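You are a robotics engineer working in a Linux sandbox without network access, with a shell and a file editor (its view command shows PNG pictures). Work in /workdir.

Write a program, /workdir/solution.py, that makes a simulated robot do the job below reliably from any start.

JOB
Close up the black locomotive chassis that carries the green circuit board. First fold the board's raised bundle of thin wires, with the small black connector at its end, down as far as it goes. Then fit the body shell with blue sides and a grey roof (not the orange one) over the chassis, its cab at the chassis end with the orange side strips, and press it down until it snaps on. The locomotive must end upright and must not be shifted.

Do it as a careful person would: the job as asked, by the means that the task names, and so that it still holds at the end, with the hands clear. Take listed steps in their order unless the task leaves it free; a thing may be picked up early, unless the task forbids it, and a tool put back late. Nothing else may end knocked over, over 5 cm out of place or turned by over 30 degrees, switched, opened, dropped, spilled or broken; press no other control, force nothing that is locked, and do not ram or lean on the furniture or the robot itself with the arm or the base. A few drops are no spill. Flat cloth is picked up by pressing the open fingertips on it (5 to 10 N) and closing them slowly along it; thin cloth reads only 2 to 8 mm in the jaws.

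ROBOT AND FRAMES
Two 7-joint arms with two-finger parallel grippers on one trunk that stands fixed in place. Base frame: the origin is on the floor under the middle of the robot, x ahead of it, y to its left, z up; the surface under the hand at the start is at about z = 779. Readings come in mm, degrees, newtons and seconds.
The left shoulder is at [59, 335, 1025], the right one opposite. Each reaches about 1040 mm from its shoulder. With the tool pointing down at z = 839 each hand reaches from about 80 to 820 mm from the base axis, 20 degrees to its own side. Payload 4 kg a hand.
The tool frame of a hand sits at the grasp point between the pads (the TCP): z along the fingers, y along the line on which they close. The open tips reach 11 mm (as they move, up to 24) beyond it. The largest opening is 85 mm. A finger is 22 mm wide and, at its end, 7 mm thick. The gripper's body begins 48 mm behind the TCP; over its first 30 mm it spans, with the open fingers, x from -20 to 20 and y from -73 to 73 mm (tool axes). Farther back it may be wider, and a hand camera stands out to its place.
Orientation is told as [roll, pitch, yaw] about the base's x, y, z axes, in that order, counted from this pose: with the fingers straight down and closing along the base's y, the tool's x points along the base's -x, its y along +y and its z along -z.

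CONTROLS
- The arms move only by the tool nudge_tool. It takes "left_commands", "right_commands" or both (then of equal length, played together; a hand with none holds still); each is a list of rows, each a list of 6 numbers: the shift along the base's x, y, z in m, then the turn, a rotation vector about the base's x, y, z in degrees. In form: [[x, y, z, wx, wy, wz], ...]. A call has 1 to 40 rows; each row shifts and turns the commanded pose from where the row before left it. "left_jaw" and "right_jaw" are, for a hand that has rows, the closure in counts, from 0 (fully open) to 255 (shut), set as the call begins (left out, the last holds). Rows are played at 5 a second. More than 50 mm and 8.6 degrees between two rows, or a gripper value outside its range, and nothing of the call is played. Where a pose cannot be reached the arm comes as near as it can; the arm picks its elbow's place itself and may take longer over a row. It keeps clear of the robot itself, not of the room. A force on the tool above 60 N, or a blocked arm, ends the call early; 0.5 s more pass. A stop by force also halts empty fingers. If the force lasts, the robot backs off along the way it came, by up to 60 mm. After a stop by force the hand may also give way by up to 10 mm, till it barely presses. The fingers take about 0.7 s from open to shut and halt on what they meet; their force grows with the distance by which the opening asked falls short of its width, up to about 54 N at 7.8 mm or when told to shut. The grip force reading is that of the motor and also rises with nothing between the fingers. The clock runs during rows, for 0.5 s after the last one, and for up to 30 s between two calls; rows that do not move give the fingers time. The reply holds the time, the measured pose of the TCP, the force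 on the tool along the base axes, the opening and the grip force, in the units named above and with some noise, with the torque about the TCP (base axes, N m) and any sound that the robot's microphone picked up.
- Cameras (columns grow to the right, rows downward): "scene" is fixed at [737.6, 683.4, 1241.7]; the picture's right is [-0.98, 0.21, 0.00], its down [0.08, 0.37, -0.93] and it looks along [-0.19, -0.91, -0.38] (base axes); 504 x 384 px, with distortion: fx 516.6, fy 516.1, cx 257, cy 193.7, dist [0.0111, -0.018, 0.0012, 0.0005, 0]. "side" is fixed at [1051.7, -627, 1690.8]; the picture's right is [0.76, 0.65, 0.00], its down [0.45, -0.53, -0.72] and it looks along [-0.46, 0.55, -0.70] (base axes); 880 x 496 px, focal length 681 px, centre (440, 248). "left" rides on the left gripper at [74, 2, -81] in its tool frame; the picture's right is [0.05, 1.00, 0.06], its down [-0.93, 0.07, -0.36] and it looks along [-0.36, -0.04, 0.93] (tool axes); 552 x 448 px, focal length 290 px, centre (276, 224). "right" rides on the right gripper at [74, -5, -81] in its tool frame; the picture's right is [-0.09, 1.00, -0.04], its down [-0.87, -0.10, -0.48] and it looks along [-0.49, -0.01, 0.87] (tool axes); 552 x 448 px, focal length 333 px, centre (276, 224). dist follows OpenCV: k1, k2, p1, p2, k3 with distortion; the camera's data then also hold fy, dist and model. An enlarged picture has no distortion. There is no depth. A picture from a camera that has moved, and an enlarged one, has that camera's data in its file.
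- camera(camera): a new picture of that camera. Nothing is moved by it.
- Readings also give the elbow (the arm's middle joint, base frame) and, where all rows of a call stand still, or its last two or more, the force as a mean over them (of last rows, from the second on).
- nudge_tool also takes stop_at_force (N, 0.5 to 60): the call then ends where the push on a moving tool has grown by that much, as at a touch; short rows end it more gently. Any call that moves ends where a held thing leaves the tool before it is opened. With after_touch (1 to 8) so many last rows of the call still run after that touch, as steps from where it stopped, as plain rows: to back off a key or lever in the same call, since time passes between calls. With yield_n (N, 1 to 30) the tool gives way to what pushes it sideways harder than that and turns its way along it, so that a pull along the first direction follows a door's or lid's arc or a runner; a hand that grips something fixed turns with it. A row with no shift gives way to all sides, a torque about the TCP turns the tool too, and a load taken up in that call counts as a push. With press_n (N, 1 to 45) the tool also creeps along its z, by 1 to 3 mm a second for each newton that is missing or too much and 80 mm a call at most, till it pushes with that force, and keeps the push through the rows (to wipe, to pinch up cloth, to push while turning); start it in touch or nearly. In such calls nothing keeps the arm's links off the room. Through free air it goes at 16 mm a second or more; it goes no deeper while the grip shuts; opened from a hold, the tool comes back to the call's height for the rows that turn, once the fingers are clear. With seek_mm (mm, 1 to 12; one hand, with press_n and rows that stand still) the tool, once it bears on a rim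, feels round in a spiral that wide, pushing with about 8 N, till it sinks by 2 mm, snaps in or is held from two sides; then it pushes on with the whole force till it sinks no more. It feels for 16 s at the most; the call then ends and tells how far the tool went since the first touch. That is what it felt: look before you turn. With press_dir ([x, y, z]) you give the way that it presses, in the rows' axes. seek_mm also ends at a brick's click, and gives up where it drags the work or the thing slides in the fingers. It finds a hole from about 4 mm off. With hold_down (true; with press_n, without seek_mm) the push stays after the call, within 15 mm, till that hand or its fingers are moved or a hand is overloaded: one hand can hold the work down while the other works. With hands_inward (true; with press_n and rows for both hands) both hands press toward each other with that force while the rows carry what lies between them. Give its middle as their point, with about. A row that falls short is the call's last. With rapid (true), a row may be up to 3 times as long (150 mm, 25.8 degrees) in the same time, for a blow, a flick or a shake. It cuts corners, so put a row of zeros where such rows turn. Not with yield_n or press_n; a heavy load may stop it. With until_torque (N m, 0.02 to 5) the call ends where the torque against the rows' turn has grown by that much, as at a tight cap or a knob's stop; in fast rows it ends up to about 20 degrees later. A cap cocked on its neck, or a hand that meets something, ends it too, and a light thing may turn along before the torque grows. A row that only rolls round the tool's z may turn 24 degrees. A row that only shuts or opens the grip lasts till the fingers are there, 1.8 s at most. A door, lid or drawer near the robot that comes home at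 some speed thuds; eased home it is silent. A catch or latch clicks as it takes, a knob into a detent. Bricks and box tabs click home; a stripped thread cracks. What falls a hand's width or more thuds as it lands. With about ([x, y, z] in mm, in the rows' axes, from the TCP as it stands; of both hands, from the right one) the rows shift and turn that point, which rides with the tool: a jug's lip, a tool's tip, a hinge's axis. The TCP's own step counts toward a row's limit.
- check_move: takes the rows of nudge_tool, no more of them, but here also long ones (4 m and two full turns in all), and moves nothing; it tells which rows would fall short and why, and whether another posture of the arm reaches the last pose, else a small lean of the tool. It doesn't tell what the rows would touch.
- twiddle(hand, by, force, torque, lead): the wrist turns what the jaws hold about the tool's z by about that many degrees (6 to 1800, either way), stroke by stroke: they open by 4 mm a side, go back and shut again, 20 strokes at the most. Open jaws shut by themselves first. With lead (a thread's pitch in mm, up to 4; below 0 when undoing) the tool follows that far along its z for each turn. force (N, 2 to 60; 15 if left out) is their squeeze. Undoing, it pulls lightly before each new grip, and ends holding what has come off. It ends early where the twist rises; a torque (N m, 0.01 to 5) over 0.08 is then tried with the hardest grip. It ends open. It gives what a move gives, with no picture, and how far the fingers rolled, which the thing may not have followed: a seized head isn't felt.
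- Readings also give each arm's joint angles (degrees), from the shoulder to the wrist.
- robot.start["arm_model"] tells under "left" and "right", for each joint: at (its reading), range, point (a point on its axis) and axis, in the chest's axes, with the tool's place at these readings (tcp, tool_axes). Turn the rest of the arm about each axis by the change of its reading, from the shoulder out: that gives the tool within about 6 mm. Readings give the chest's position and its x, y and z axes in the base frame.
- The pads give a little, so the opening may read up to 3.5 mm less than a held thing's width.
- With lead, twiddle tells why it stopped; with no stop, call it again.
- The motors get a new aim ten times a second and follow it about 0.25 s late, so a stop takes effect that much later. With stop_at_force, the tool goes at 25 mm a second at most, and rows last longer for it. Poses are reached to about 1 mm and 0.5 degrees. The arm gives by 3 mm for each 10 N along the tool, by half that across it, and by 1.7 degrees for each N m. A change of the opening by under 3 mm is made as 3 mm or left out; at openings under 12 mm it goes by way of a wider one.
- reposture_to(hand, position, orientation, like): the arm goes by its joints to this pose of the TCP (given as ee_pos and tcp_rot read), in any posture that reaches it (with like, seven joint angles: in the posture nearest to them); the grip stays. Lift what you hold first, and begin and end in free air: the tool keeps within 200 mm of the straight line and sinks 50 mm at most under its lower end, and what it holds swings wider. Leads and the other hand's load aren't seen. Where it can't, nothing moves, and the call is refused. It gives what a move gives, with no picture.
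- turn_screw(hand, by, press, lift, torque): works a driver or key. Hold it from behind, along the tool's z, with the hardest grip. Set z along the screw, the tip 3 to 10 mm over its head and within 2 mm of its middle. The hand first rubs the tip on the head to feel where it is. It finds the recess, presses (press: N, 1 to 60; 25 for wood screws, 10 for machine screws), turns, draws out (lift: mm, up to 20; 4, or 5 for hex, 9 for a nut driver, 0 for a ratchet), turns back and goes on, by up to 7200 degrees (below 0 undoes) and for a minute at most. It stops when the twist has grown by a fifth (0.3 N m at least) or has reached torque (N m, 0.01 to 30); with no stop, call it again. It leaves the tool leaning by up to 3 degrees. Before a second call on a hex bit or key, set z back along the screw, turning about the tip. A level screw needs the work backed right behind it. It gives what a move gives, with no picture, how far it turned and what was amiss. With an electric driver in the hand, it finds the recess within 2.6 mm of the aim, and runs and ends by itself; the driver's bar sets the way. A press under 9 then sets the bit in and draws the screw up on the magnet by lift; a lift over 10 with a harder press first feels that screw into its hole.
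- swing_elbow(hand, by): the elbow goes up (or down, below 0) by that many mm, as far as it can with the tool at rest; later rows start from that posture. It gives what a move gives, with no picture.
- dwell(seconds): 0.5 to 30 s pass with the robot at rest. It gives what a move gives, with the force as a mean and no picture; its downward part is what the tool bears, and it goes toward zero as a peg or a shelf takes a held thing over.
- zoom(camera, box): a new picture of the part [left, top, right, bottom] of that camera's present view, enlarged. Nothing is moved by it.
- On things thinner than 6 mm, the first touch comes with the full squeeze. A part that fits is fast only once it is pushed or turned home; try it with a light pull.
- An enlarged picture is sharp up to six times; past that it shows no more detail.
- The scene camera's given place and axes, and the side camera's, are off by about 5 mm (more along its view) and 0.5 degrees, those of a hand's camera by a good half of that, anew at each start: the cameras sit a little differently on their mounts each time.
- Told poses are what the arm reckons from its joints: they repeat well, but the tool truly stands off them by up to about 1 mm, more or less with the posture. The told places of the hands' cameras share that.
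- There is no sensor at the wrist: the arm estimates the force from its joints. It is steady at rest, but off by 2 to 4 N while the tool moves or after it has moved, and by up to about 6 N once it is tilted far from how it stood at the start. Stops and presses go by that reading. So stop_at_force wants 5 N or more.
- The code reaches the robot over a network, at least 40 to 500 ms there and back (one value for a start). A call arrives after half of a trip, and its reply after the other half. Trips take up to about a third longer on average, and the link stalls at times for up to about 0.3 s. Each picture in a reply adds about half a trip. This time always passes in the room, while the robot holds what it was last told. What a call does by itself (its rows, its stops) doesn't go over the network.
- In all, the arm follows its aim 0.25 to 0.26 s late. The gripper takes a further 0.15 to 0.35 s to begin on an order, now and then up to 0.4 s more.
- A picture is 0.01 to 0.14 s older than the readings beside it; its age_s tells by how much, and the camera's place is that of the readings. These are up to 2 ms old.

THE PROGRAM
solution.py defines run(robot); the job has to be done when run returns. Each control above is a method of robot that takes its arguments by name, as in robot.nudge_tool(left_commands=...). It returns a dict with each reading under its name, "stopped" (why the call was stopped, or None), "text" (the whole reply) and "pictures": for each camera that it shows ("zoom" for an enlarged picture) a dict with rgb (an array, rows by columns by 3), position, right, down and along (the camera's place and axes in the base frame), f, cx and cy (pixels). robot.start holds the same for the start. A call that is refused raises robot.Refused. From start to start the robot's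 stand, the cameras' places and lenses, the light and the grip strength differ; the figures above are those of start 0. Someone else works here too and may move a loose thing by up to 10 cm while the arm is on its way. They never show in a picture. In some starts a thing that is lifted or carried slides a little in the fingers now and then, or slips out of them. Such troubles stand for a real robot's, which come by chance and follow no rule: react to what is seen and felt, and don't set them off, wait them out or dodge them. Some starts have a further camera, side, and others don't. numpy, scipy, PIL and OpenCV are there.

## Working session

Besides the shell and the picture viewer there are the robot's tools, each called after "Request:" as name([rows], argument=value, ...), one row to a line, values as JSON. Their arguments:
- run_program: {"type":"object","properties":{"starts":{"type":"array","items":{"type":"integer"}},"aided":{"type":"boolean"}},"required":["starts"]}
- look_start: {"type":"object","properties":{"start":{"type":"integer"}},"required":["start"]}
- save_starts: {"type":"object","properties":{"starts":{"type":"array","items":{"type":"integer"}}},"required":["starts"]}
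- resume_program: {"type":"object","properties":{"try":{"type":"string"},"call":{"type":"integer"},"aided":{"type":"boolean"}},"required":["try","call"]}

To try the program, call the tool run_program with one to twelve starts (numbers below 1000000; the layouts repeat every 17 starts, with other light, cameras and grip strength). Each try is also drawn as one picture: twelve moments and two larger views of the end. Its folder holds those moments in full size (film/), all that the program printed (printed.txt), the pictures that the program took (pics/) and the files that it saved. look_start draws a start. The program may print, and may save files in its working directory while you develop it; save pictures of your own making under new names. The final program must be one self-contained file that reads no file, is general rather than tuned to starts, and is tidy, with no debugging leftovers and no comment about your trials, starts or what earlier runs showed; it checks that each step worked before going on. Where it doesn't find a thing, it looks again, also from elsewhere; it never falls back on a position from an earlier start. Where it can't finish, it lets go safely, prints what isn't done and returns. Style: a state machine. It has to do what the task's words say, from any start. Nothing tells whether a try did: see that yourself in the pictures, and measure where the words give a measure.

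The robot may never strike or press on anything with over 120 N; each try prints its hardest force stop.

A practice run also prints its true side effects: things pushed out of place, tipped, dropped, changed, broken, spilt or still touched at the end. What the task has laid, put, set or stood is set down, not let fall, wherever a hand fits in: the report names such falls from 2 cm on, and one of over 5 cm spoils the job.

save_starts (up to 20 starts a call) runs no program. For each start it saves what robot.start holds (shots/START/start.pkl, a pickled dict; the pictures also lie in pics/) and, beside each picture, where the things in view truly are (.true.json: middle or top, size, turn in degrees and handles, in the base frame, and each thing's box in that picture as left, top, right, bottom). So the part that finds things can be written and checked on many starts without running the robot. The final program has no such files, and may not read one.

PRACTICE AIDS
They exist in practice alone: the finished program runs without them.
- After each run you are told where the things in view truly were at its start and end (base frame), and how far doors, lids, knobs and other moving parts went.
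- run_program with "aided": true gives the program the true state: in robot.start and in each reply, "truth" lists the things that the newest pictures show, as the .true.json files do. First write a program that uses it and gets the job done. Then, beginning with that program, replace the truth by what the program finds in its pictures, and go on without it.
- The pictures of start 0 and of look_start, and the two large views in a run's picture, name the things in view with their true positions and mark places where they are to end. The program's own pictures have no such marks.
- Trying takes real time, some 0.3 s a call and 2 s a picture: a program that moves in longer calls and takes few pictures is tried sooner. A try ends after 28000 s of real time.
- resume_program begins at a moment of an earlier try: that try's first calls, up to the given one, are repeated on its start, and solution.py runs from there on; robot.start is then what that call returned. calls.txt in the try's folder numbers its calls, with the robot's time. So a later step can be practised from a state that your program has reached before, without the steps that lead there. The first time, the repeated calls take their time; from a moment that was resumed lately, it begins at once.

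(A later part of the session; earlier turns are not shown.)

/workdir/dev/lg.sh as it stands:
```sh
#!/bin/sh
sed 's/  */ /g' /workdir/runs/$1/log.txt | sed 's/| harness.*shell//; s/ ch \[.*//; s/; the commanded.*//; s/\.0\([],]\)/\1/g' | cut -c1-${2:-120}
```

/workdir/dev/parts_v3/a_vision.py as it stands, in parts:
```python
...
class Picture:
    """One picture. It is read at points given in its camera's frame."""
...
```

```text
truly, at the start (base frame, mm): wire harness middle [637.0, 147.0, 852.0], turned to -40.0 degrees (shut -100.0, open 0.0); locomotive chassis middle [652.0, 98.0, 821.0], turned -71.0 degrees; blue spare shell middle [463.0, 10.0, 799.0], turned -88.0 degrees; rear coupler middle [686.0, -4.0, 809.0], turned to 0.0 degrees (shut 0.0, open 18.0); rear truck swivel middle [671.0, 39.0, 812.0], turned to -0.0 degrees (shut 0.0, open 9.0); rear truck middle [672.0, 37.0, 808.0], turned to 0.0 degrees (shut 0.0, open 4.0); roller stand middle [676.0, 24.0, 791.0], turned -71.0 degrees; sound decoder middle [651.0, 101.0, 841.0], turned -71.0 degrees; harness socket middle [634.0, 159.0, 858.0], turned to -25.0 degrees (shut -25.0, open 90.0); roller stand middle [666.0, 54.0, 791.0], turned -71.0 degrees; motor flywheel middle [650.0, 103.0, 826.0], turned to 0.0 degrees (shut 0.0, open 360.0); track cleaning block middle [622.0, 425.0, 791.0], turned -13.0 degrees; steel probe middle [580.0, 130.0, 784.0], turned -59.0 degrees; red track feeder middle [524.0, 536.0, 791.0]; front truck middle [630.0, 164.0, 808.0], turned to -0.0 degrees (shut 0.0, open 4.0); boxed speaker middle [735.0, 88.0, 839.0], turned -73.0 degrees
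truly, at the end (base frame, mm): wire harness middle [638.0, 145.0, 842.0], turned to -99.9 degrees (shut -100.0, open 0.0); locomotive chassis middle [652.0, 98.0, 821.0], turned -71.0 degrees; harness socket middle [634.0, 157.0, 835.0], turned to -22.3 degrees (shut -25.0, open 90.0); sound decoder middle [651.0, 101.0, 841.0], turned -71.0 degrees; five-pin plug middle [669.0, 153.0, 839.0], turned -56.0 degrees; blue spare shell middle [651.0, 99.0, 837.0], turned -71.0 degrees; steel probe middle [580.0, 130.0, 784.0], turned -59.0 degrees; front truck middle [629.0, 164.0, 808.0], turned to -0.0 degrees (shut 0.0, open 4.0); motor flywheel middle [650.0, 103.0, 826.0], turned to 0.9 degrees (shut 0.0, open 360.0); roller stand middle [625.0, 176.0, 791.0], turned -71.0 degrees; rear lamp lead middle [701.0, 144.0, 844.0]; speaker lead middle [706.0, 143.0, 846.0]; locomotive shell middle [709.0, 149.0, 846.0], turned -73.0 degrees; roller stand middle [635.0, 147.0, 791.0], turned -71.0 degrees; kitchen scale middle [428.0, -603.0, 790.0], turned -85.0 degrees; wedge foam cradle middle [698.0, 145.0, 807.0]
truly, parts that move: wire harness turns from -100 (shut) to 0 (open) degrees: -40 at the start, -99.9 to -40 on the way, -99.9 at the end; rear coupler turns from 0 (shut) to 18 (open) degrees: 0 at the start, 0 to 0 on the way, 0 at the end; rear truck swivel turns from 0 (shut) to 9 (open) degrees: -0 at the start, -0.3 to -0 on the way, -0.3 at the end; rear truck turns from 0 (shut) to 4 (open) degrees: 0 at the start, -0.1 to 0.1 on the way, 0 at the end; harness socket turns from -25 (shut) to 90 (open) degrees: -25 at the start, -25 to -22.3 on the way, -22.3 at the end; motor flywheel turns from 0 (shut) to 360 (open) degrees: 0 at the start, 0 to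 1.3 on the way, 0.9 at the end; front truck turns from 0 (shut) to 4 (open) degrees: -0 at the start, -0.1 to -0 on the way, -0 at the end; kitchen scale tare button slides from 0 (shut) to 2 (open) mm: -0 at the start, -0 to -0 on the way, -0 at the end

start 2011: the program ran to its end; ended at 211 s after 133 calls; force stops 0; side effects: none; picture: runs/040_start2011/film.png
truly, at the start (base frame, mm): wire harness middle [748.0, 67.0, 849.0], turned to -40.0 degrees (shut -100.0, open 0.0); locomotive chassis middle [756.0, 17.0, 818.0], turned -79.0 degrees; blue spare shell middle [549.0, -44.0, 796.0], turned -75.0 degrees; steel probe middle [645.0, -2.0, 781.0], turned -70.0 degrees; rear coupler middle [775.0, -88.0, 806.0], turned to 0.0 degrees (shut 0.0, open 18.0); sound decoder middle [755.0, 20.0, 838.0], turned -79.0 degrees; rear truck middle [767.0, -46.0, 805.0], turned to 0.0 degrees (shut 0.0, open 4.0); rear truck leading wheelset middle [764.0, -28.0, 799.0], turned to 0.0 degrees (shut 0.0, open 360.0); motor flywheel middle [755.0, 22.0, 822.0], turned to 0.0 degrees (shut 0.0, open 360.0); roller stand middle [770.0, -59.0, 787.0], turned -79.0 degrees; roller stand middle [764.0, -28.0, 787.0], turned -79.0 degrees; harness socket middle [746.0, 80.0, 855.0], turned to -25.0 degrees (shut -25.0, open 90.0); five-pin plug middle [780.0, 69.0, 836.0], turned -62.0 degrees; front truck middle [743.0, 85.0, 805.0], turned to -0.0 degrees (shut 0.0, open 4.0); roller stand middle [746.0, 68.0, 787.0], turned -79.0 degrees; boxed speaker middle [837.0, -4.0, 836.0], turned -81.0 degrees
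truly, at the end (base frame, mm): wire harness middle [749.0, 66.0, 839.0], turned to -99.8 degrees (shut -100.0, open 0.0); locomotive chassis middle [756.0, 17.0, 818.0], turned -80.0 degrees; kitchen scale middle [437.0, -646.0, 787.0], turned -93.0 degrees; steel probe middle [645.0, -2.0, 781.0], turned -70.0 degrees; harness socket middle [747.0, 78.0, 831.0], turned to -22.6 degrees (shut -25.0, open 90.0); kitchen scale tare button middle [348.0, -697.0, 797.0], slid to -0.0 (shut 0.0, open 2.0); front truck middle [743.0, 85.0, 805.0], turned to -0.0 degrees (shut 0.0, open 4.0); sound decoder middle [755.0, 20.0, 838.0], turned -80.0 degrees; roller stand middle [741.0, 98.0, 787.0], turned -79.0 degrees; five-pin plug middle [780.0, 69.0, 836.0], turned -62.0 degrees; blue spare shell middle [755.0, 18.0, 833.0], turned -80.0 degrees; motor flywheel middle [755.0, 22.0, 822.0], turned to 1.0 degrees (shut 0.0, open 360.0); roller stand middle [746.0, 68.0, 787.0], turned -79.0 degrees
truly, parts that move: wire harness turns from -100 (shut) to 0 (open) degrees: -40 at the start, -100.2 to -40 on the way, -99.8 at the end; rear coupler turns from 0 (shut) to 18 (open) degrees: 0 at the start, 0 to 0 on the way, 0 at the end; rear truck turns from 0 (shut) to 4 (open) degrees: 0 at the start, -0.1 to 0 on the way, 0 at the end; rear truck leading wheelset turns from 0 (shut) to 360 (open) degrees: 0 at the start, 0 to 0.1 on the way, 0.1 at the end; motor flywheel turns from 0 (shut) to 360 (open) degrees: 0 at the start, 0 to 1 on the way, 1 at the end; harness socket turns from -25 (shut) to 90 (open) degrees: -25 at the start, -26.8 to -22.6 on the way, -22.6 at the end; front truck turns from 0 (shut) to 4 (open) degrees: -0 at the start, -0.1 to -0 on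 the way, -0 at the end; orange motor lead turns from 0 (shut) to 40 (open) degrees: 0 at the start, 0 to 0 on the way, 0 at the end
```

```bash
cd /workdir && for r in runs/040_*; do echo "$r snap:$(grep -c -i snap $r/calls.txt) printed:$(wc -l < $r/printed.txt)"; done; cat dev/cl.sh; head -c 600 runs/040_start2000/calls.txt; dev/cl.sh 040_start2000 | tail -150 | cut -c1-150
```

```text
runs/040_start2000 snap:0 printed:0
runs/040_start2001 snap:0 printed:0
runs/040_start2002 snap:0 printed:0
runs/040_start2003 snap:0 printed:0
runs/040_start2004 snap:0 printed:1
runs/040_start2005 snap:0 printed:0
runs/040_start2006 snap:0 printed:0
runs/040_start2007 snap:0 printed:0
runs/040_start2008 snap:0 printed:0
runs/040_start2009 snap:0 printed:0
runs/040_start2010 snap:0 printed:0
runs/040_start2011 snap:0 printed:0
#!/bin/sh
awk -v from=${2:-1} '$1>=from{c=substr($4,1,2); if(c=="nu")c="n"; else if(c=="zo")c="z"; else if(c=="ch")c="k"; else if(c=="ca"){printf "\n[%d %.0fs]",$1,$2; c="C"}; printf "%s",c} END{print ""}' /workdir/runs/$1/calls.txt
1 0.1 s camera
2 6.3 s reposture_to
3 8.3 s reposture_to
4 8.3 s check_move
5 10.3 s nudge_tool
6 10.4 s camera
7 22.9 s zoom
8 23.6 s zoom
9 23.6 s zoom
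10 23.8 s zoom
11 24.1 s check_move
12 24.2 s check_move
13 26.2 s nudge_tool
14 26.3 s zoom
15 26.4 s zoom
16 26.4 s zoom
17 26.8 s check_move
18 29.3 s nudge_tool
19 29.4 s zoom
20 29.5 s zoom
21 29.6 s zoom
22 30.0 s check_move
23 33.5 s nudge_tool
24 33.6 s zoom
25 33.7 s zoom
26 33.8 s zoom
27 34.2 s check_move
28 37.8 s nudge_tool
29 37.8 s zoom
30 40.5 s nudge_tool
31 42.6 s nudge_tool
32 44.2 s nudge_tool
33 45.7 s nudge_tool
34 46.7 
[1 0s]Crerekn
[6 10s]Czzzzkknzzzknzzzknzzzknznnnnnknznnnnknznnnknzkn
[53 68s]Czzknznnznnnzzzznnznnnnnnnnnnnnnnznnnnznnnnnnnnnnnnnznnnznnnnnnnnnnnnnznnnnnnnnnnnnnzzzznnznnnnnnnnnnnnnnznnnnnnnnnnnnnznnnknzzzzknnknnnnnnnnn
```

View /workdir/runs/040_start2000/film.png

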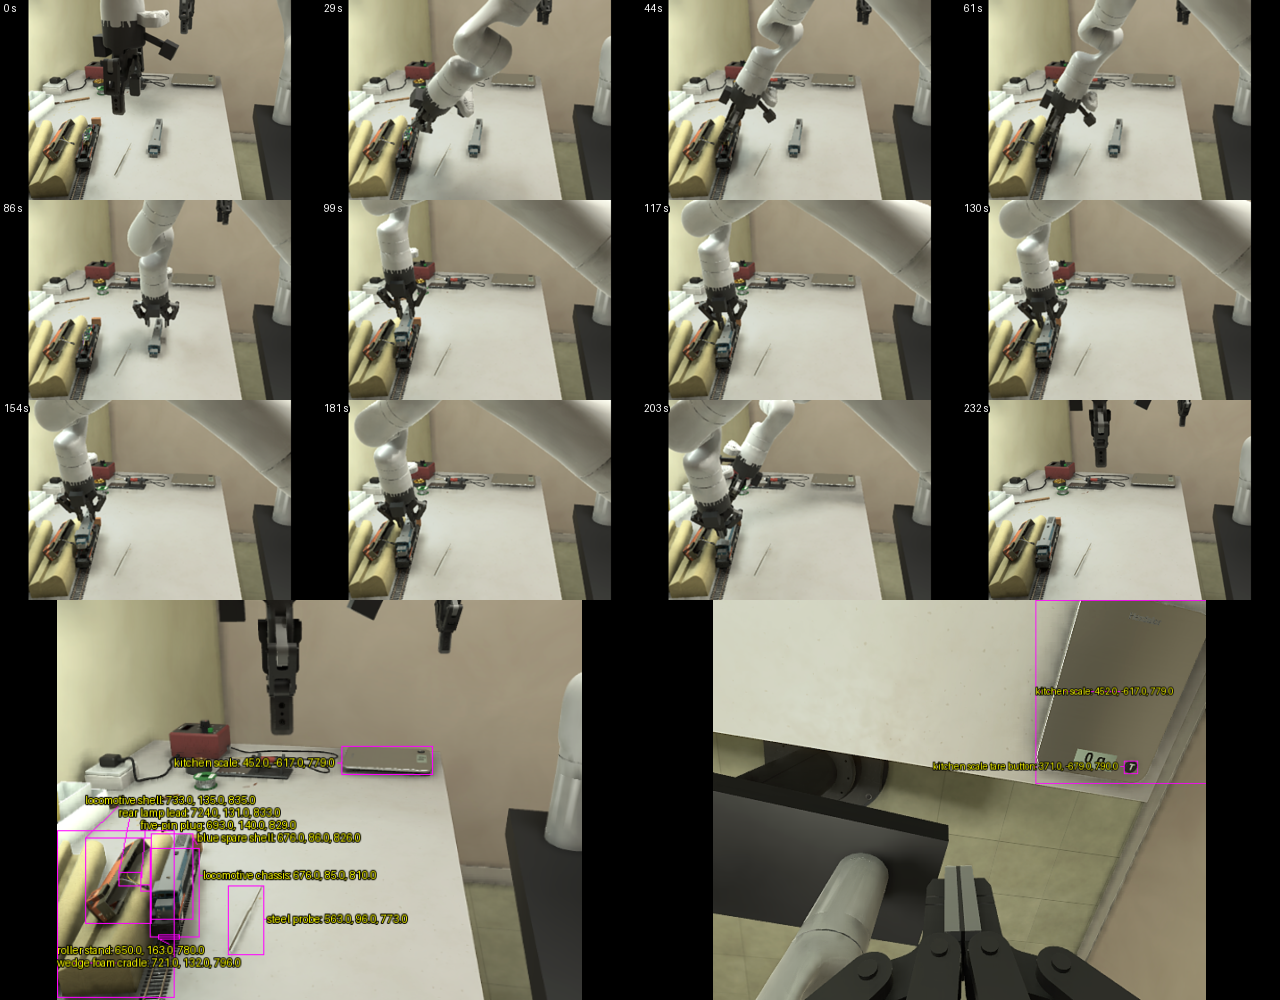

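```bash
cd /workdir && dev/build.sh && cat dev/parts/z_log.py dev/parts/z_debug.py
```

```text
1094 ../solution.py
undefined: {'HOOK'} set() set()
unused: {'d', 'true_shell', 'true_chassis'} long: []


# ---- development logger
import pickle as _pickle
_MODEL = {('locomotive chassis','centre'):(0,0,0),('front truck','centre'):(69.6,0,-12.73),('front truck','pivot'):(66.83,0,-9.73),
 ('sound decoder','centre'):(2.81,0,19.93),('motor flywheel','centre'):(5.1,0,4.57),('motor flywheel','pivot'):(1.05,0,4.57),('wire harness','pivot'):(41.58,-2.0,27.56),
 ('rear coupler','pivot'):(-98.65,0,-12.17),('rear coupler','centre'):(-106.7,0,-12.17),('rear truck','pivot'):(-61.5,0,-9.7),('rear truck','centre'):(-64.05,0,-13.1)}
def true_chassis(truth):
    a = np.array([v for (k, f), v in _MODEL.items() if k in truth], float); w = np.array([truth[k][f] for (k, f) in _MODEL if k in truth], float)
    yaw0 = truth['locomotive chassis']['yaw'] + 180
    da, dw = a - a.mean(0), w - w.mean(0)
    yaw = np.degrees(np.arctan2((da[:, 0] * dw[:, 1] - da[:, 1] * dw[:, 0]).sum(), (da[:, :2] * dw[:, :2]).sum()))
    w1 = (da[:, :2] ** 2).sum() / 57.3 ** 2
    yaw = (yaw * w1 + yaw0) / (w1 + 1)
    return shift(*(w.mean(0) - apply(turn(z=yaw), a.mean(0)))) @ turn(z=yaw) @ shift(1.5, 0, -2.4)
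def true_shell(truth):
    s = truth['blue spare shell']
    return shift(*s['centre']) @ turn(z=s['yaw'] + 180) @ shift(z=-17.8)
class Log:
    def __init__(self, robot):
        self._r = robot; self.start = robot.start; self.Refused = robot.Refused
        self.truth = {}; self.shots = []; self.tag = ''; self.last = {}; self.notes = []; self._note(robot.start)
    def _note(self, rep):
        for t in rep.get('truth', []) if isinstance(rep.get('truth', []), list) else rep['truth'].get('things', []): self.truth[t['name']] = t
        if 'left_ee_pos' in rep: self.last = {k: v for k, v in rep.items() if k not in ('pictures', 'truth', 'text')}
    def __getattr__(self, name):
        def call(**kw):
            rep = getattr(self._r, name)(**kw); self._note(rep)
            for l in rep['text'].splitlines():
                if name in ('nudge_tool', 'dwell', 'reposture_to') and not l.startswith(('left_', 'right_', 'time', 'chest', 'left joints', 'right joints')): print('   !!', l[:150])
            for k, p in rep.get('pictures', {}).items():
                self.shots.append(dict(tag=self.tag, cam=k, pic=p, truth=dict(self.truth), read=dict(self.last), box=kw.get('box')))
            return rep
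        return call
    def save(self): _pickle.dump(self.shots, open('shots.pkl', 'wb')); _pickle.dump(self.notes, open('notes.pkl', 'wb'))

def _wrap(obj, name, after):
    f = getattr(obj, name) if not isinstance(obj, dict) else obj[name]
    def g(*a, **k):
        out = f(*a, **k); after(out, *a, **k); return out
    if isinstance(obj, dict): obj[name] = g
    else: setattr(obj, name, g)
def run(robot):
    np.set_printoptions(precision=2, suppress=True, linewidth=200, floatmode='fixed', sign=' ')
    r = Log(robot); job = Job(r); G = globals(); lines = []
    import builtins
    def say(*a): lines.append(' '.join(str(x) for x in a))
    G['print'] = say
    names = {id(v): k for k, v in G.items() if isinstance(v, Model)}
    def tr():
        t = r.truth
        if 'wire harness' not in t or 'blue spare shell' not in t: return ''
        s = t['blue spare shell']
        return f"| harness {t['wire harness']['now']} {t.get('harness socket',{}).get('now')} shell {s['centre']} {s['yaw']} {s['tilt']} ch {t['locomotive chassis']['centre']}"
    seq = []
    for st in State:
        if st is State.DONE: continue
        def mk(st, f):
            def g():
                r.tag = st.name; seq.append(st.name); say('==', st.name, 't', r.last['time'], 'shot', len(r.shots), tr()); return f()
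            return g
        setattr(job, st.name.lower(), mk(st, getattr(job, st.name.lower())))
    def m_after(out, pictures, model, guess, doubt):
        say('  measure', names.get(id(model)), out.landmarks, to_twist(inv(guess) @ out.pose))
        r.notes.append(dict(kind='measure', tag=r.tag, model=names.get(id(model)), guess=guess, doubt=doubt, pose=out.pose, n=out.landmarks, shots=[p.index for p in pictures], corr=job.eye.correction, chassis=job.chassis))
    _wrap(Picture, '__init__', lambda o, self, d: setattr(self, 'index', len(r.shots) - 1))
    _wrap(G, 'measure', m_after)
    _wrap(G, 'search', lambda o, p, *a: say('  search', ' '.join('%.2f@%s' % (c[0], (p.camera @ c[1])[:3, 3].round().astype(int).tolist()) for c in o)))
    _wrap(G, 'calibrate', lambda o, s: say('  calib', to_twist(o[0]), to_twist(o[1]), '%.1f' % o[2]))
    _wrap(G, 'harness_slope', lambda o, *a: say('  harness angle', -63 - o))
    _wrap(job.eye, 'identify', lambda o, *a: say('  identify %.2f' % o[0], o[1][:3, 3], o[2].roll))
    def rel(): return to_twist(inv(job.chassis) @ job.hand.pose @ job.held)
    _wrap(job, 'update_held', lambda o: say('  held', o, job.hand.reply['left_width'], job.hand.reply['left_finger_force'], to_twist(job.grasp @ job.held), 'vs seat', rel()))
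    _wrap(job.hand, 'settle', lambda o, t: say('  settled', rel()))
    def mv(o, *a, **k):
        if r.tag == 'PRESS_SHELL': say('   pr', o, (inv(job.chassis) @ job.hand.pose @ FINGER_EDGE)[:3, 3], job.chassis[:3, :3].T @ job.hand.force)
        elif 'stop_at_force' in k and job.held is not None: say('   mv', o, rel(), job.chassis[:3, :3].T @ job.hand.force)
        elif r.tag in ('STAND_SHELL_UP', 'DRAW_SHELL_CLEAR'): say('   su', o, job.hand.pose[:3,3], job.hand.reply['left_width'], job.hand.reply['left_finger_force'], job.hand.force, tr().split('shell')[-1].split('ch')[0])
        elif r.tag == 'FOLD_HARNESS' and 'stop_at_force' in k: say('   mv', o, (inv(job.chassis) @ job.hand.pose @ FINGERTIP)[:3, 3], job.chassis[:3, :3].T @ job.hand.force)
    _wrap(job.hand, 'move', mv)
    _wrap(job.other_hand, 'move', lambda o, *a, **k: say('   pR', o, (inv(job.chassis) @ job.other_hand.pose @ FINGER_EDGE)[:3, 3], job.chassis[:3, :3].T @ job.other_hand.force) if job.chassis is not None else None)
    if 'HOOK' in G: HOOK(job, r, say)
    try: job.run()
    finally:
        say('end', tr()); r.save(); open('log.txt', 'w').write('\n'.join(lines) + '\n')
        builtins.print('folded', job.folded, 'fitted', job.fitted, 'sounds', job.hand.sounds + job.other_hand.sounds, 'lean', job.lean, {k.name: v for k, v in job.visits.items() if v > 1})
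```

Request:
run_program(starts=[2000], aided=true)

```text
start 2000: the program ran to its end; ended at 308 s after 192 calls; force stops 0; side effects: none; picture: runs/041_start2000/film.png
truly, at the start (base frame, mm): wire harness middle [661.0, 134.0, 841.0], turned to -40.0 degrees (shut -100.0, open 0.0); locomotive chassis middle [676.0, 85.0, 810.0], turned -71.0 degrees; harness socket middle [658.0, 146.0, 847.0], turned to -25.0 degrees (shut -25.0, open 90.0); steel probe middle [563.0, 96.0, 773.0], turned -86.0 degrees; front truck middle [654.0, 151.0, 797.0], turned to -0.0 degrees (shut 0.0, open 4.0); five-pin plug middle [693.0, 140.0, 829.0], turned -54.0 degrees; roller stand middle [650.0, 163.0, 780.0], turned -71.0 degrees; headlight lead middle [717.0, 152.0, 839.0]; sound decoder middle [675.0, 87.0, 830.0], turned -71.0 degrees; roller stand middle [659.0, 134.0, 780.0], turned -71.0 degrees; motor flywheel middle [674.0, 90.0, 815.0], turned to 0.0 degrees (shut 0.0, open 360.0); rear lamp lead middle [724.0, 131.0, 833.0]; speaker lead middle [730.0, 130.0, 835.0]; locomotive shell middle [733.0, 135.0, 835.0], turned -73.0 degrees; blue spare shell middle [495.0, -19.0, 788.0], turned -81.0 degrees; track cleaning block middle [620.0, 457.0, 780.0], turned -101.0 degrees
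truly, at the end (base frame, mm): wire harness middle [662.0, 132.0, 831.0], turned to -98.8 degrees (shut -100.0, open 0.0); locomotive chassis middle [676.0, 85.0, 810.0], turned -71.0 degrees; harness socket middle [658.0, 144.0, 824.0], turned to -26.1 degrees (shut -25.0, open 90.0); steel probe middle [563.0, 96.0, 773.0], turned -86.0 degrees; five-pin plug middle [693.0, 140.0, 828.0], turned -55.0 degrees; sound decoder middle [675.0, 88.0, 830.0], turned -71.0 degrees; front truck middle [653.0, 151.0, 797.0], turned to -0.0 degrees (shut 0.0, open 4.0); blue spare shell middle [675.0, 86.0, 826.0], turned -71.0 degrees; headlight lead middle [717.0, 152.0, 839.0]; motor flywheel middle [674.0, 90.0, 815.0], turned to 0.0 degrees (shut 0.0, open 360.0); roller stand middle [649.0, 163.0, 780.0], turned -71.0 degrees; rear lamp lead middle [724.0, 131.0, 833.0]; speaker lead middle [730.0, 130.0, 835.0]; roller stand middle [659.0, 134.0, 780.0], turned -71.0 degrees; locomotive shell middle [733.0, 135.0, 835.0], turned -73.0 degrees; kitchen scale middle [452.0, -617.0, 779.0], turned -85.0 degrees
truly, parts that move: wire harness turns from -100 (shut) to 0 (open) degrees: -40 at the start, -99 to -40 on the way, -98.8 at the end; harness socket turns from -25 (shut) to 90 (open) degrees: -25 at the start, -28 to -25 on the way, -26.1 at the end; front truck turns from 0 (shut) to 4 (open) degrees: -0 at the start, -0.1 to -0 on the way, -0 at the end; motor flywheel turns from 0 (shut) to 360 (open) degrees: 0 at the start, 0 to 0 on the way, 0 at the end; rear truck swivel turns from 0 (shut) to 9 (open) degrees: -0 at the start, -0 to -0 on the way, 0 at the end; rear truck turns from 0 (shut) to 4 (open) degrees: 0 at the start, -0.1 to 0.1 on the way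, 0 at the end; rear truck leading wheelset turns from 0 (shut) to 360 (open) degrees: 0 at the start, 0 to 0 on the way, 0 at the end; front truck swivel turns from 0 (shut) to 9 (open) degrees: -0 at the start, -0 to -0 on the way, 0 at the end
folded True fitted True sounds snap lean 25 {'CHECK_HARNESS': 4, 'FOLD_HARNESS': 3, 'FIND_SHELL': 5, 'PICK_SHELL': 4, 'CHECK_FIT': 2}
```

```bash
cd /workdir && dev/lg.sh 041_start2000 170 | sed -n '28,200p'
```

```text
== FOLD_HARNESS t 55.0 shot 18  [495, -19, 788] -81.0 0
 mv True [58.16 -2.12 25.72] [-0.67 -0.41 -0.80]
 mv True [55.88 -2.33 21.93] [-0.25 0.82 0.30]
== CHECK_HARNESS t 61.7 shot 18  [495, -19, 788] -81.0 0
 measure CHASSIS 10 [-0.01 -0.00 -0.06 0.00 0.05 -0.04]
 harness angle -97.5
== FIND_SHELL t 63.0 shot 19  [495, -19, 788] -81.0 0
 search 0.79@[495, -19, 773] 0.79@[495, -19, 773] 0.79@[495, -19, 774] 0.19@[374, 53, 768] 0.13@[360, 152, 792]
 measure SHELL 8 [-1.07 -0.69 -0.90 -0.02 0.02 -0.10]
== PICK_SHELL t 67.4 shot 22  [495, -19, 788] -81.0 0
 measure SHELL 5 [ 0.10 1.06 0.92 -0.00 -0.00 -0.04]
 measure SHELL 5 [ 0.11 -0.38 -0.12 0.00 -0.00 -0.05]
 !! stopped in row 4 (left hand): the held thing left the tool
A move of the left hand ended early: stopped in row 4 (left hand): the held thing left the tool
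== FIND_SHELL t 92.8 shot 24  [474, -38, 786] -78.0 90
 search 0.55@[470, -33, 792] 0.55@[471, -33, 792] 0.54@[483, -35, 779] 0.25@[464, -49, 803] 0.20@[382, -17, 797]
 measure SHELL 1 [-4.73 -2.93 0.33 0.00 0.00 1.28]
 search 0.65@[478, -44, 756] 0.65@[478, -43, 756] 0.52@[585, 355, 774] 0.45@[578, 95, 760] 0.45@[578, 113, 758]
 identify 0.78 [475.88 -37.31 769.73] -90
 measure None 8 [-0.74 -1.54 -1.48 -0.10 -0.37 2.14]
== STAND_SHELL_UP t 123.1 shot 30  [474, -38, 786] -78.0 90
 su True [474.00 -30.70 881.70] 57.2 0.1 [ 1.40 -0.40 0.50] [474, -38, 786] -78.0 90 
 su True [473.40 -31.40 841.80] 57.2 0.0 [ 0.10 -0.50 1.10] [474, -38, 786] -78.0 90 
 su True [474.10 -30.80 811.60] 57.2 0.0 [ 0.40 -0.50 0.30] [474, -38, 786] -78.0 90 
 su True [474.20 -30.90 811.50] 33.2 17.0 [ 0.50 -0.30 0.00] [474, -38, 786] -78.0 90 
 su True [473.90 -31.00 826.40] 33.2 16.4 [ 0.10 -0.30 0.50] [474, -38, 801] -78.0 90 
 su True [502.10 -9.30 818.10] 33.2 17.2 [ 0.90 -0.90 1.20] [484, -20, 802] -81.0 40 
 su True [502.20 -9.20 807.10] 33.2 16.6 [-0.10 -0.50 4.00] [483, -20, 791] -81.0 40 
 su True [501.90 -9.10 805.90] 38.4 0.0 [ 0.10 -0.20 2.20] [482, -21, 791] -81.0 44 
 su True [539.00 -3.80 810.40] 38.4 0.0 [ 0.20 -1.20 2.20] [497, -18, 788] -81.0 0 
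 su True [539.50 -3.40 810.80] 48.4 0.1 [-0.30 -0.30 2.60] [497, -18, 788] -81.0 0 
== FIND_SHELL t 151.0 shot 30  [497, -18, 788] -81.0 0
 search 0.80@[497, -18, 774] 0.80@[496, -18, 775] 0.80@[497, -18, 774] 0.80@[497, -18, 774] 0.18@[423, 18, 754]
 measure SHELL 8 [-0.76 -0.98 -1.31 -0.01 0.00 -0.02]
== PICK_SHELL t 156.5 shot 33  [497, -18, 788] -81.0 0
 measure SHELL 5 [-0.24 0.97 1.27 -0.00 0.00 -0.08]
 measure SHELL 5 [ 0.07 -0.37 0.07 0.00 -0.00 -0.05]
 !! stopped in row 4 (left hand): the held thing left the tool
A move of the left hand ended early: stopped in row 4 (left hand): the held thing left the tool
== FIND_SHELL t 182.7 shot 35  [503, -31, 788] -79.0 0
 search 0.75@[503, -30, 773] 0.75@[504, -30, 771] 0.75@[504, -30, 771] 0.71@[505, -30, 770] 0.18@[366, -1, 759]
 measure SHELL 8 [-1.00 -0.96 -1.14 -0.00 0.01 0.24]
== PICK_SHELL t 186.6 shot 38  [503, -31, 788] -79.0 0
 measure SHELL 5 [-0.31 1.29 1.24 -0.00 -0.00 0.03]
 measure SHELL 5 [ 0.09 -0.50 -0.11 0.00 -0.00 -0.15]
 !! stopped in row 4 (left hand): the held thing left the tool
A move of the left hand ended early: stopped in row 4 (left hand): the held thing left the tool
== FIND_SHELL t 213.3 shot 40  [502, -40, 788] -80.0 0
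 search 0.75@[503, -40, 772] 0.75@[503, -40, 772] 0.75@[502, -40, 772] 0.25@[443, -83, 771] 0.16@[428, -12, 754]
 measure SHELL 8 [-0.62 -0.52 -1.12 -0.01 0.01 0.12]
== PICK_SHELL t 217.1 shot 43  [502, -40, 788] -80.0 0
 measure SHELL 5 [-0.13 0.71 1.01 -0.00 -0.00 -0.08]
 measure SHELL 5 [ 0.30 -0.37 0.12 0.01 0.00 -0.08]
== SIGHT_SEAT t 240.7 shot 45  [501, -40, 868] -80.0 0
 measure SHELL 5 [ 0.71 0.59 0.14 0.00 -0.06 -0.08]
 held True 22.8 17.2 [ 0.71 0.59 0.14 0.00 -0.06 -0.08] vs seat [61.52 92.05 46.18 -0.18 0.04 -0.31]
 measure CHASSIS 16 [ 0.28 0.38 -0.33 -0.00 0.08 -0.11]
== LOWER_SHELL t 245.7 shot 49  [628, 70, 867] -71.0 0
 measure SHELL 5 [-0.18 -0.18 0.25 0.00 -0.06 -0.04]
 held True 22.8 17.8 [ 0.53 0.41 0.39 0.01 -0.11 -0.13] vs seat [-0.20 0.81 41.95 -0.08 -0.01 0.31]
 settled [-0.07 0.56 34.15 -0.08 -0.01 0.31]
 mv True [-0.10 0.83 11.35 0.01 -0.01 0.27] [-0.23 -0.98 -0.30]
== SEAT_SHELL t 258.3 shot 50  [675, 86, 836] -71.0 0
 mv True [-0.17 0.59 9.85 -0.08 -0.01 0.31] [-0.54 -0.98 -0.30]
 mv True [ 0.08 0.39 1.65 -0.08 -0.01 0.21] [-0.89 -1.07 4.00]
 measure SHELL 5 [-0.12 0.06 -0.33 0.01 -0.12 0.19]
 held True 22.8 17.0 [ 0.42 0.47 0.06 0.01 -0.23 0.06] vs seat [-0.03 0.45 1.32 -0.08 -0.13 0.40]
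== CHECK_FIT t 265.0 shot 51  [675, 86, 827] -71.0 0
 measure CHASSIS 14 [-0.12 -0.05 0.16 0.01 0.01 0.32]
 measure SHELL 6 [-0.47 -0.13 -1.15 0.00 0.06 0.09]
== PRESS_SHELL t 268.6 shot 55  [675, 86, 827] -71.0 0
 pr True [ 63.75 0.12 74.11] [-0.17 -0.79 0.10]
 pr True [63.96 -0.04 43.51] [-0.30 -1.17 0.70]
 pR True [-63.45 -0.29 73.92] [-0.11 1.52 0.90]
 pR True [-64.14 -0.16 43.92] [-0.56 0.83 2.10]
 pr True [63.34 -0.20 33.91] [-0.29 -0.85 2.80]
 pR True [-63.89 -0.71 34.02] [-0.78 1.43 3.90]
 pR True [-63.74 -0.70 33.74] [-0.94 0.96 6.10]
 pr True [63.55 -0.16 33.51] [-0.49 -1.10 6.70]
 pR True [-63.82 -0.22 33.55] [-0.50 0.38 7.90]
 pR True [-63.96 -0.56 33.06] [-0.34 0.86 11.10]
 !! heard: snap
 pr True [63.08 -0.07 32.32] [-2.03 -0.36 10.40]
 pr True [63.01 -0.19 32.71] [-1.26 0.33 6.70]
 pR True [-64.13 -0.44 32.84] [-0.22 0.29 7.40]
 pr True [ 63.34 0.15 33.21] [-0.54 -0.34 2.50]
 pR True [-64.05 -0.19 33.22] [-0.81 0.70 2.40]
 pr True [63.18 -0.36 63.31] [-0.75 -1.86 0.80]
 pR True [-63.76 -0.29 63.32] [-0.19 0.38 -0.60]
 pR True [-364.46 502.44 268.01] [ 0.35 0.09 0.20]
== CHECK_FIT t 300.8 shot 55  [675, 86, 826] -71.0 0
 measure CHASSIS 14 [ 0.22 0.25 0.10 0.01 0.01 -0.09]
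 measure SHELL 6 [-0.82 -0.14 -2.33 -0.00 0.06 0.09]
== WITHDRAW t 304.4 shot 59  [675, 86, 826] -71.0 0
 pR True [-365.61 501.73 267.92] [ 0.41 0.28 -0.20]
end  [675, 86, 826] -71.0 0
```

```bash
cd /workdir && ls runs/040_start2000 runs/040_start2000/pics | head -100 | tr '\n' ' '; sed -n '60,190p' runs/040_start2000/calls.txt | awk '{printf "%s:%s:%s ", $1,$2,substr($4,1,1)}'
```

```text
runs/040_start2000: calls.txt film film.png pics printed.txt solution.py  runs/040_start2000/pics: 000_left.json 000_left.png 000_right.json 000_right.png 000_scene.json 000_scene.png 000_side.json 000_side.png 001_left.json 001_left.png 007_left.json 007_left.png 008_zoom.json 008_zoom.png 010_zoom.json 010_zoom.png 011_zoom.json 011_zoom.png 012_zoom.json 012_zoom.png 016_zoom.json 016_zoom.png 017_zoom.json 017_zoom.png 018_zoom.json 018_zoom.png 022_zoom.json 022_zoom.png 023_zoom.json 023_zoom.png 024_zoom.json 024_zoom.png 027_zoom.json 027_zoom.png 028_zoom.json 028_zoom.png 029_zoom.json 029_zoom.png 033_zoom.json 033_zoom.png 042_zoom.json 042_zoom.png 051_zoom.json 051_zoom.png 058_zoom.json 058_zoom.png 062_left.json 062_left.png 063_zoom.json 063_zoom.png 065_zoom.json 065_zoom.png 068_zoom.json 068_zoom.png 072_zoom.json 072_zoom.png 077_zoom.json 077_zoom.png 078_zoom.json 078_zoom.png 079_zoom.json 079_zoom.png 080_zoom.json 080_zoom.png 084_zoom.json 084_zoom.png 101_zoom.json 101_zoom.png 107_zoom.json 107_zoom.png 122_zoom.json 122_zoom.png 127_zoom.json 127_zoom.png 142_zoom.json 142_zoom.png 158_zoom.json 158_zoom.png 159_zoom.json 159_zoom.png 160_zoom.json 160_zoom.png 161_zoom.json 161_zoom.png 164_zoom.json 164_zoom.png 181_zoom.json 181_zoom.png 196_zoom.json 196_zoom.png 203_zoom.json 60:88.0:n 61:88.1:z 62:90.6:n 63:92.5:n 64:95.0:n 65:95.1:z 66:95.3:z 67:95.4:z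 68:95.5:z 69:97.4:n 70:98.7:n 71:98.8:z 72:99.9:n 73:100.7:n 74:101.4:n 75:102.2:n 76:102.9:n 77:103.7:n 78:104.4:n 79:105.2:n 80:106.0:n 81:106.7:n 82:107.5:n 83:109.8:n 84:110.6:n 85:112.2:n 86:112.2:z 87:113.5:n 88:114.3:n 89:115.1:n 90:116.7:n 91:116.8:z 92:118.1:n 93:118.8:n 94:119.6:n 95:120.3:n 96:121.1:n 97:121.9:n 98:122.6:n 99:123.4:n 100:124.2:n 101:124.9:n 102:125.8:n 103:126.5:n 104:128.2:n 105:128.3:z 106:129.4:n 107:130.2:n 108:131.9:n 109:132.1:z 110:133.4:n 111:134.1:n 112:134.9:n 113:135.6:n 114:136.4:n 115:137.1:n 116:137.9:n 117:138.6:n 118:139.4:n 119:140.2:n 120:140.9:n 121:141.7:n 122:143.5:n 123:143.5:z 124:144.7:n 125:145.4:n 126:146.2:n 127:146.9:n 128:147.7:n 129:148.5:n 130:149.2:n 131:150.0:n 132:150.7:n 133:151.5:n 134:152.2:n 135:153.8:n 136:156.0:n 137:156.1:z 138:156.3:z 139:156.4:z 140:156.5:z 141:158.1:n 142:159.5:n 143:159.6:z 144:160.7:n 145:161.4:n 146:162.2:n 147:163.0:n 148:163.7:n 149:164.5:n 150:165.2:n 151:166.0:n 152:166.8:n 153:167.5:n 154:168.2:n 155:170.6:n 156:171.4:n 157:173.2:n 158:173.2:z 159:174.5:n 160:175.3:n 161:176.1:n 162:176.8:n 163:177.6:n 164:178.3:n 165:179.1:n 166:179.9:n 167:180.6:n 168:181.4:n 169:182.1:n 170:182.9:n 171:184.4:n 172:184.5:z 173:185.4:n 174:187.8:n 175:188.7:n 176:188.8:c 177:192.3:n 178:192.4:z 179:192.5:z 180:192.6:z 181:192.7:z 182:193.2:c 183:196.8:n 184:199.1:n 185:199.2:c 186:203.3:n 187:205.7:n 188:207.6:n 189:209.2:n 190:210.1:n 
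```

```bash
cd /workdir && for f in runs/03[0-9]_*/log.txt runs/04*/log.txt; do grep -H settled $f | sed 's#runs/##; s#/log.txt:##' ; done | awk '{print $1, $(NF-2), $(NF-1), $NF}' | tr '\n' ';' ; echo; for r in runs/040_*; do echo $r; dev/cl.sh $(basename $r) | tail -1; done; dev/cl.sh 041_start2000 | tail -1
```

```text
033_start23 -0.01 0.20 -0.11];035_start29 -0.19 0.25 -0.09];035_start29 -0.19 0.18 -0.04];037_start1006 0.08 0.04 -0.06];037_start1010 -0.00 -0.21 -0.09];037_start1011 0.08 0.04 0.05];038_start1007 -0.00 -0.12 0.11];039_start1003 -0.10 -0.05 0.01];039_start1007 -0.29 0.14 -0.08];039_start1009 -0.01 0.09 -0.19];039_start23 0.16 -0.32 0.20];039_start32 -0.09 -0.11 -0.17];039_start6 0.01 -0.07 0.04];039_start6 0.02 -0.01 0.17];041_start2000 -0.08 -0.01 0.31];
runs/040_start2000
[53 68s]Czzknznnznnnzzzznnznnnnnnnnnnnnnnznnnnznnnnnnnnnnnnnznnnznnnnnnnnnnnnnznnnnnnnnnnnnnzzzznnznnnnnnnnnnnnnnznnnnnnnnnnnnnznnnknzzzzknnknnnnnnnnnnnnnnnnknzzzznn
runs/040_start2001
[47 68s]Czzknznnznnnzzzznnznnnnnnnnnnnnnnznnnknzzzzknnknnnnnnnnnnnnnnknzzzznn
runs/040_start2002
[47 82s]Czzknznnznnnzzzznnznnnnznnnknzzzzknnknnnnnnnnnnnnnnnnnnnnnnknzzzznn
runs/040_start2003
[55 83s]Czzknznnznnnzzzznnznnnnnnnnnnnnnnznnnknzzzzknnknnnnnnnnnnnnnnnnnnnnknzzzznn
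runs/040_start2004
[68 115s]Czzknznnznnnzzzznnznnnnnznnnknzzzzknnknnnnnnnnnnnnnnnnnnnnknzzzznn
runs/040_start2005
[47 79s]Czzknznnznnnzzzznnznnnnznnnknzzzzknnknnnnnnnnnnnnnnnnknzzzznn
runs/040_start2006
[47 63s]Czzknznnznnnzzzznnznnnnznnnknzzzzknnknnnnnnnnnnnnnnknzzzznn
runs/040_start2007
[54 83s]Czzknznnznnnzzzznnznnnnznnnknzzzzknnknnnnnnnnnnnnnnknzzzznn
runs/040_start2008
[47 64s]Czzknznnznnnzzzznnznnnnnnnnnnnnnnznnnznnnknzzzzknnknnnnnnnnnnnnnnnnnnnnnknzzzznn
runs/040_start2009
[54 85s]Czzknznnznnnzzzznnznnnnznnnknzzzzknnknnnnnnnnnnnnnnnnnnnnnknzzzznn
runs/040_start2010
[47 70s]Czzknznnznnnzzzznnznnnnnnnnnnnnnnznnnknzzzzknnknnnnnnnnnnnnnnnnnnnknzzzznn
runs/040_start2011
[54 86s]Czzknznnznnnzzzznnznnnnnnnnnnnnnnznnnnznnnknzzzzknnknnnnnnnnnnnnnnnnnnnnknzzzznn
[122 217s]Czzknznnznnnzzzznnznnnnnnnnnnnnnnznnnknzzzzknnknnnnnnnnnnnnnnnnknzzzznn
```

```bash
cd /workdir && cat > dev/x1.py <<'EOF'


def run(robot):
    np.set_printoptions(precision=2, suppress=True, linewidth=200, floatmode='fixed', sign=' ')
    def cam():
        p = Picture(robot.camera(camera='left')['pictures']['left']); return p.camera
    def go(rows):
        r = robot.nudge_tool(left_commands=rows); return r
    r = go([[0, 0, 0.008, 0, 0, 0]]); print('up', r['left_ee_pos'], r['left_tcp_rot'], r['left_joint angles'])
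    tot = np.zeros(3)
    def step(tag, w, rest=0):
        nonlocal tot
        r = go([[0, 0, 0, *w]] + [[0] * 6] * rest); tot = tot + w
        print(tag, np.array(w, float), 'sum', tot, 'pos', r['left_ee_pos'], 'rot', r['left_tcp_rot'])
    for i in range(3): step('zero', (0, 0, 0))
    for i in range(4): step('nod', (0.1 * (-1) ** i, 0, 0))
    for i in range(6): step('z-', (0, 0, -0.1))
    for i in range(6): step('z+', (0, 0, 0.1))
    for i in range(6): step('big', (1.0 * (-1) ** i, 0, 0))
    for i in range(6): step('bigz', (0, 0, 1.0 * (-1) ** i))
    for i in range(4):
        r = go([[0, 0, 0.005 * (-1) ** i, 0, 0, 0]]); print('updown', r['left_ee_pos'], r['left_tcp_rot'])
EOF
cat dev/parts/a_vision.py dev/parts/b_robot.py dev/x1.py > solution.py; sed -n '138,143p' runs/041_start2000/calls.txt
```

```text
138 245.7 s nudge_tool
139 247.1 s nudge_tool
140 247.2 s zoom
141 248.3 s nudge_tool
142 249.0 s nudge_tool
143 249.8 s nudge_tool
```

Request:
resume_program(try="041_start2000", call=141, aided=true)

```text
start 2000: the program ran to its end; ended at 276 s after 36 calls; force stops 0; side effects: spare shell is still touched; picture: runs/042_start2000/film.png
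truly, at the start (base frame, mm): wire harness middle [661.0, 134.0, 841.0], turned to -40.0 degrees (shut -100.0, open 0.0); locomotive chassis middle [676.0, 85.0, 810.0], turned -71.0 degrees; harness socket middle [658.0, 146.0, 847.0], turned to -25.0 degrees (shut -25.0, open 90.0); steel probe middle [563.0, 96.0, 773.0], turned -86.0 degrees; front truck middle [654.0, 151.0, 797.0], turned to -0.0 degrees (shut 0.0, open 4.0); five-pin plug middle [693.0, 140.0, 829.0], turned -54.0 degrees; roller stand middle [650.0, 163.0, 780.0], turned -71.0 degrees; headlight lead middle [717.0, 152.0, 839.0]; sound decoder middle [675.0, 87.0, 830.0], turned -71.0 degrees; roller stand middle [659.0, 134.0, 780.0], turned -71.0 degrees; motor flywheel middle [674.0, 90.0, 815.0], turned to 0.0 degrees (shut 0.0, open 360.0); rear lamp lead middle [724.0, 131.0, 833.0]; speaker lead middle [730.0, 130.0, 835.0]; locomotive shell middle [733.0, 135.0, 835.0], turned -73.0 degrees; blue spare shell middle [495.0, -19.0, 788.0], turned -81.0 degrees; track cleaning block middle [620.0, 457.0, 780.0], turned -101.0 degrees
truly, at the end (base frame, mm): wire harness middle [662.0, 132.0, 831.0], turned to -98.9 degrees (shut -100.0, open 0.0); locomotive chassis middle [676.0, 85.0, 810.0], turned -72.0 degrees; blue spare shell middle [675.0, 86.0, 866.0], turned -71.0 degrees; sound decoder middle [675.0, 87.0, 830.0], turned -72.0 degrees; motor flywheel middle [674.0, 90.0, 815.0], turned to -0.0 degrees (shut 0.0, open 360.0); five-pin plug middle [693.0, 140.0, 829.0], turned -54.0 degrees; rear lamp lead middle [724.0, 131.0, 833.0]; speaker lead middle [730.0, 130.0, 835.0]; harness socket middle [659.0, 144.0, 824.0], turned to -25.9 degrees (shut -25.0, open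 90.0); headlight lead middle [717.0, 152.0, 839.0]; locomotive shell middle [733.0, 135.0, 835.0], turned -73.0 degrees; boxed speaker middle [759.0, 75.0, 828.0], turned -73.0 degrees; rear truck swivel middle [695.0, 26.0, 801.0], turned to 0.0 degrees (shut 0.0, open 9.0); rear truck leading wheelset middle [690.0, 41.0, 792.0], turned to -0.0 degrees (shut 0.0, open 360.0); rear truck middle [696.0, 24.0, 797.0], turned to 0.0 degrees (shut 0.0, open 4.0); wedge foam cradle middle [721.0, 132.0, 796.0]
truly, parts that move: wire harness turns from -100 (shut) to 0 (open) degrees: -40 at the start, -99 to -40 on the way, -98.9 at the end; harness socket turns from -25 (shut) to 90 (open) degrees: -25 at the start, -28 to -25 on the way, -25.9 at the end; front truck turns from 0 (shut) to 4 (open) degrees: -0 at the start, -0 to -0 on the way, -0 at the end; motor flywheel turns from 0 (shut) to 360 (open) degrees: 0 at the start, 0 to 0 on the way, -0 at the end; rear truck swivel turns from 0 (shut) to 9 (open) degrees: -0 at the start, -0 to -0 on the way, 0 at the end; rear truck turns from 0 (shut) to 4 (open) degrees: 0 at the start, 0 to 0 on the way, 0 at the end; rear truck leading wheelset turns from 0 (shut) to 360 (open) degrees: 0 at the start, 0 to 0 on the way, -0 at the end; rear coupler turns from 0 (shut) to 18 (open) degrees: 0 at the start, 0 to 0 on the way, 0 at the end
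 [ 0.00  0.00 -0.10] sum [ 0.00  0.00 -0.10] pos [677.0, 79.6, 882.5] rot [-0.1, 25.1, 109.1]
z- [ 0.00  0.00 -0.10] sum [ 0.00  0.00 -0.20] pos [677.1, 79.7, 882.5] rot [0.0, 25.1, 108.6]
z- [ 0.00  0.00 -0.10] sum [ 0.00  0.00 -0.30] pos [677.1, 79.6, 882.5] rot [-0.1, 25.1, 108.6]
z- [ 0.00  0.00 -0.10] sum [ 0.00  0.00 -0.40] pos [677.1, 79.6, 882.6] rot [-0.1, 25.1, 108.6]
z- [ 0.00  0.00 -0.10] sum [ 0.00  0.00 -0.50] pos [677.1, 79.6, 882.5] rot [-0.1, 25.1, 108.6]
z- [ 0.00  0.00 -0.10] sum [ 0.00  0.00 -0.60] pos [677.1, 79.6, 882.5] rot [-0.1, 25.1, 108.6]
z+ [ 0.00  0.00  0.10] sum [ 0.00  0.00 -0.50] pos [677.1, 79.6, 882.5] rot [-0.1, 25.1, 108.6]
z+ [ 0.00  0.00  0.10] sum [ 0.00  0.00 -0.40] pos [677.1, 79.6, 882.5] rot [-0.1, 25.1, 108.6]
z+ [ 0.00  0.00  0.10] sum [ 0.00  0.00 -0.30] pos [677.1, 79.6, 882.5] rot [-0.1, 25.1, 108.6]
z+ [ 0.00  0.00  0.10] sum [ 0.00  0.00 -0.20] pos [677.1, 79.6, 882.5] rot [-0.1, 25.1, 108.6]
z+ [ 0.00  0.00  0.10] sum [ 0.00  0.00 -0.10] pos [677.1, 79.6, 882.5] rot [-0.1, 25.1, 108.6]
z+ [ 0.00  0.00  0.10] sum [ 0.00  0.00 -0.00] pos [677.1, 79.6, 882.5] rot [-0.1, 25.1, 108.6]
big [ 1.00  0.00  0.00] sum [ 1.00  0.00 -0.00] pos [677.4, 79.5, 882.8] rot [-0.2, 24.1, 109.0]
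big [-1.00  0.00  0.00] sum [ 0.00  0.00 -0.00] pos [676.9, 79.6, 882.6] rot [0.0, 25.2, 109.1]
big [ 1.00  0.00  0.00] sum [ 1.00  0.00 -0.00] pos [677.4, 79.5, 882.6] rot [-0.2, 24.1, 109.0]
big [-1.00  0.00  0.00] sum [ 0.00  0.00 -0.00] pos [676.9, 79.5, 882.6] rot [0.0, 25.2, 109.1]
big [ 1.00  0.00  0.00] sum [ 1.00  0.00 -0.00] pos [677.0, 79.9, 883.0] rot [-0.7, 24.3, 108.8]
big [-1.00  0.00  0.00] sum [ 0.00  0.00 -0.00] pos [677.0, 80.0, 883.1] rot [0.0, 24.9, 109.1]
bigz [ 0.00  0.00  1.00] sum [ 0.00  0.00  1.00] pos [676.7, 79.4, 882.5] rot [0.0, 25.1, 110.0]
bigz [ 0.00  0.00 -1.00] sum [ 0.00  0.00  0.00] pos [676.9, 79.7, 882.7] rot [0.0, 25.1, 109.0]
bigz [ 0.00  0.00  1.00] sum [ 0.00  0.00  1.00] pos [676.8, 79.4, 882.4] rot [0.0, 25.1, 109.9]
bigz [ 0.00  0.00 -1.00] sum [ 0.00  0.00  0.00] pos [676.7, 79.3, 882.9] rot [0.0, 25.1, 109.1]
bigz [ 0.00  0.00  1.00] sum [ 0.00  0.00  1.00] pos [677.6, 79.5, 882.4] rot [0.0, 25.1, 110.1]
bigz [ 0.00  0.00 -1.00] sum [ 0.00  0.00  0.00] pos [677.0, 79.6, 882.1] rot [0.0, 25.1, 109.0]
updown [677.2, 79.5, 887.5] [-0.1, 25.2, 109.0]
updown [677.3, 79.6, 882.3] [0.0, 25.1, 109.0]
updown [677.3, 79.6, 887.7] [-0.1, 25.2, 109.0]
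updown [677.2, 79.6, 881.8] [0.0, 25.1, 109.0]
```

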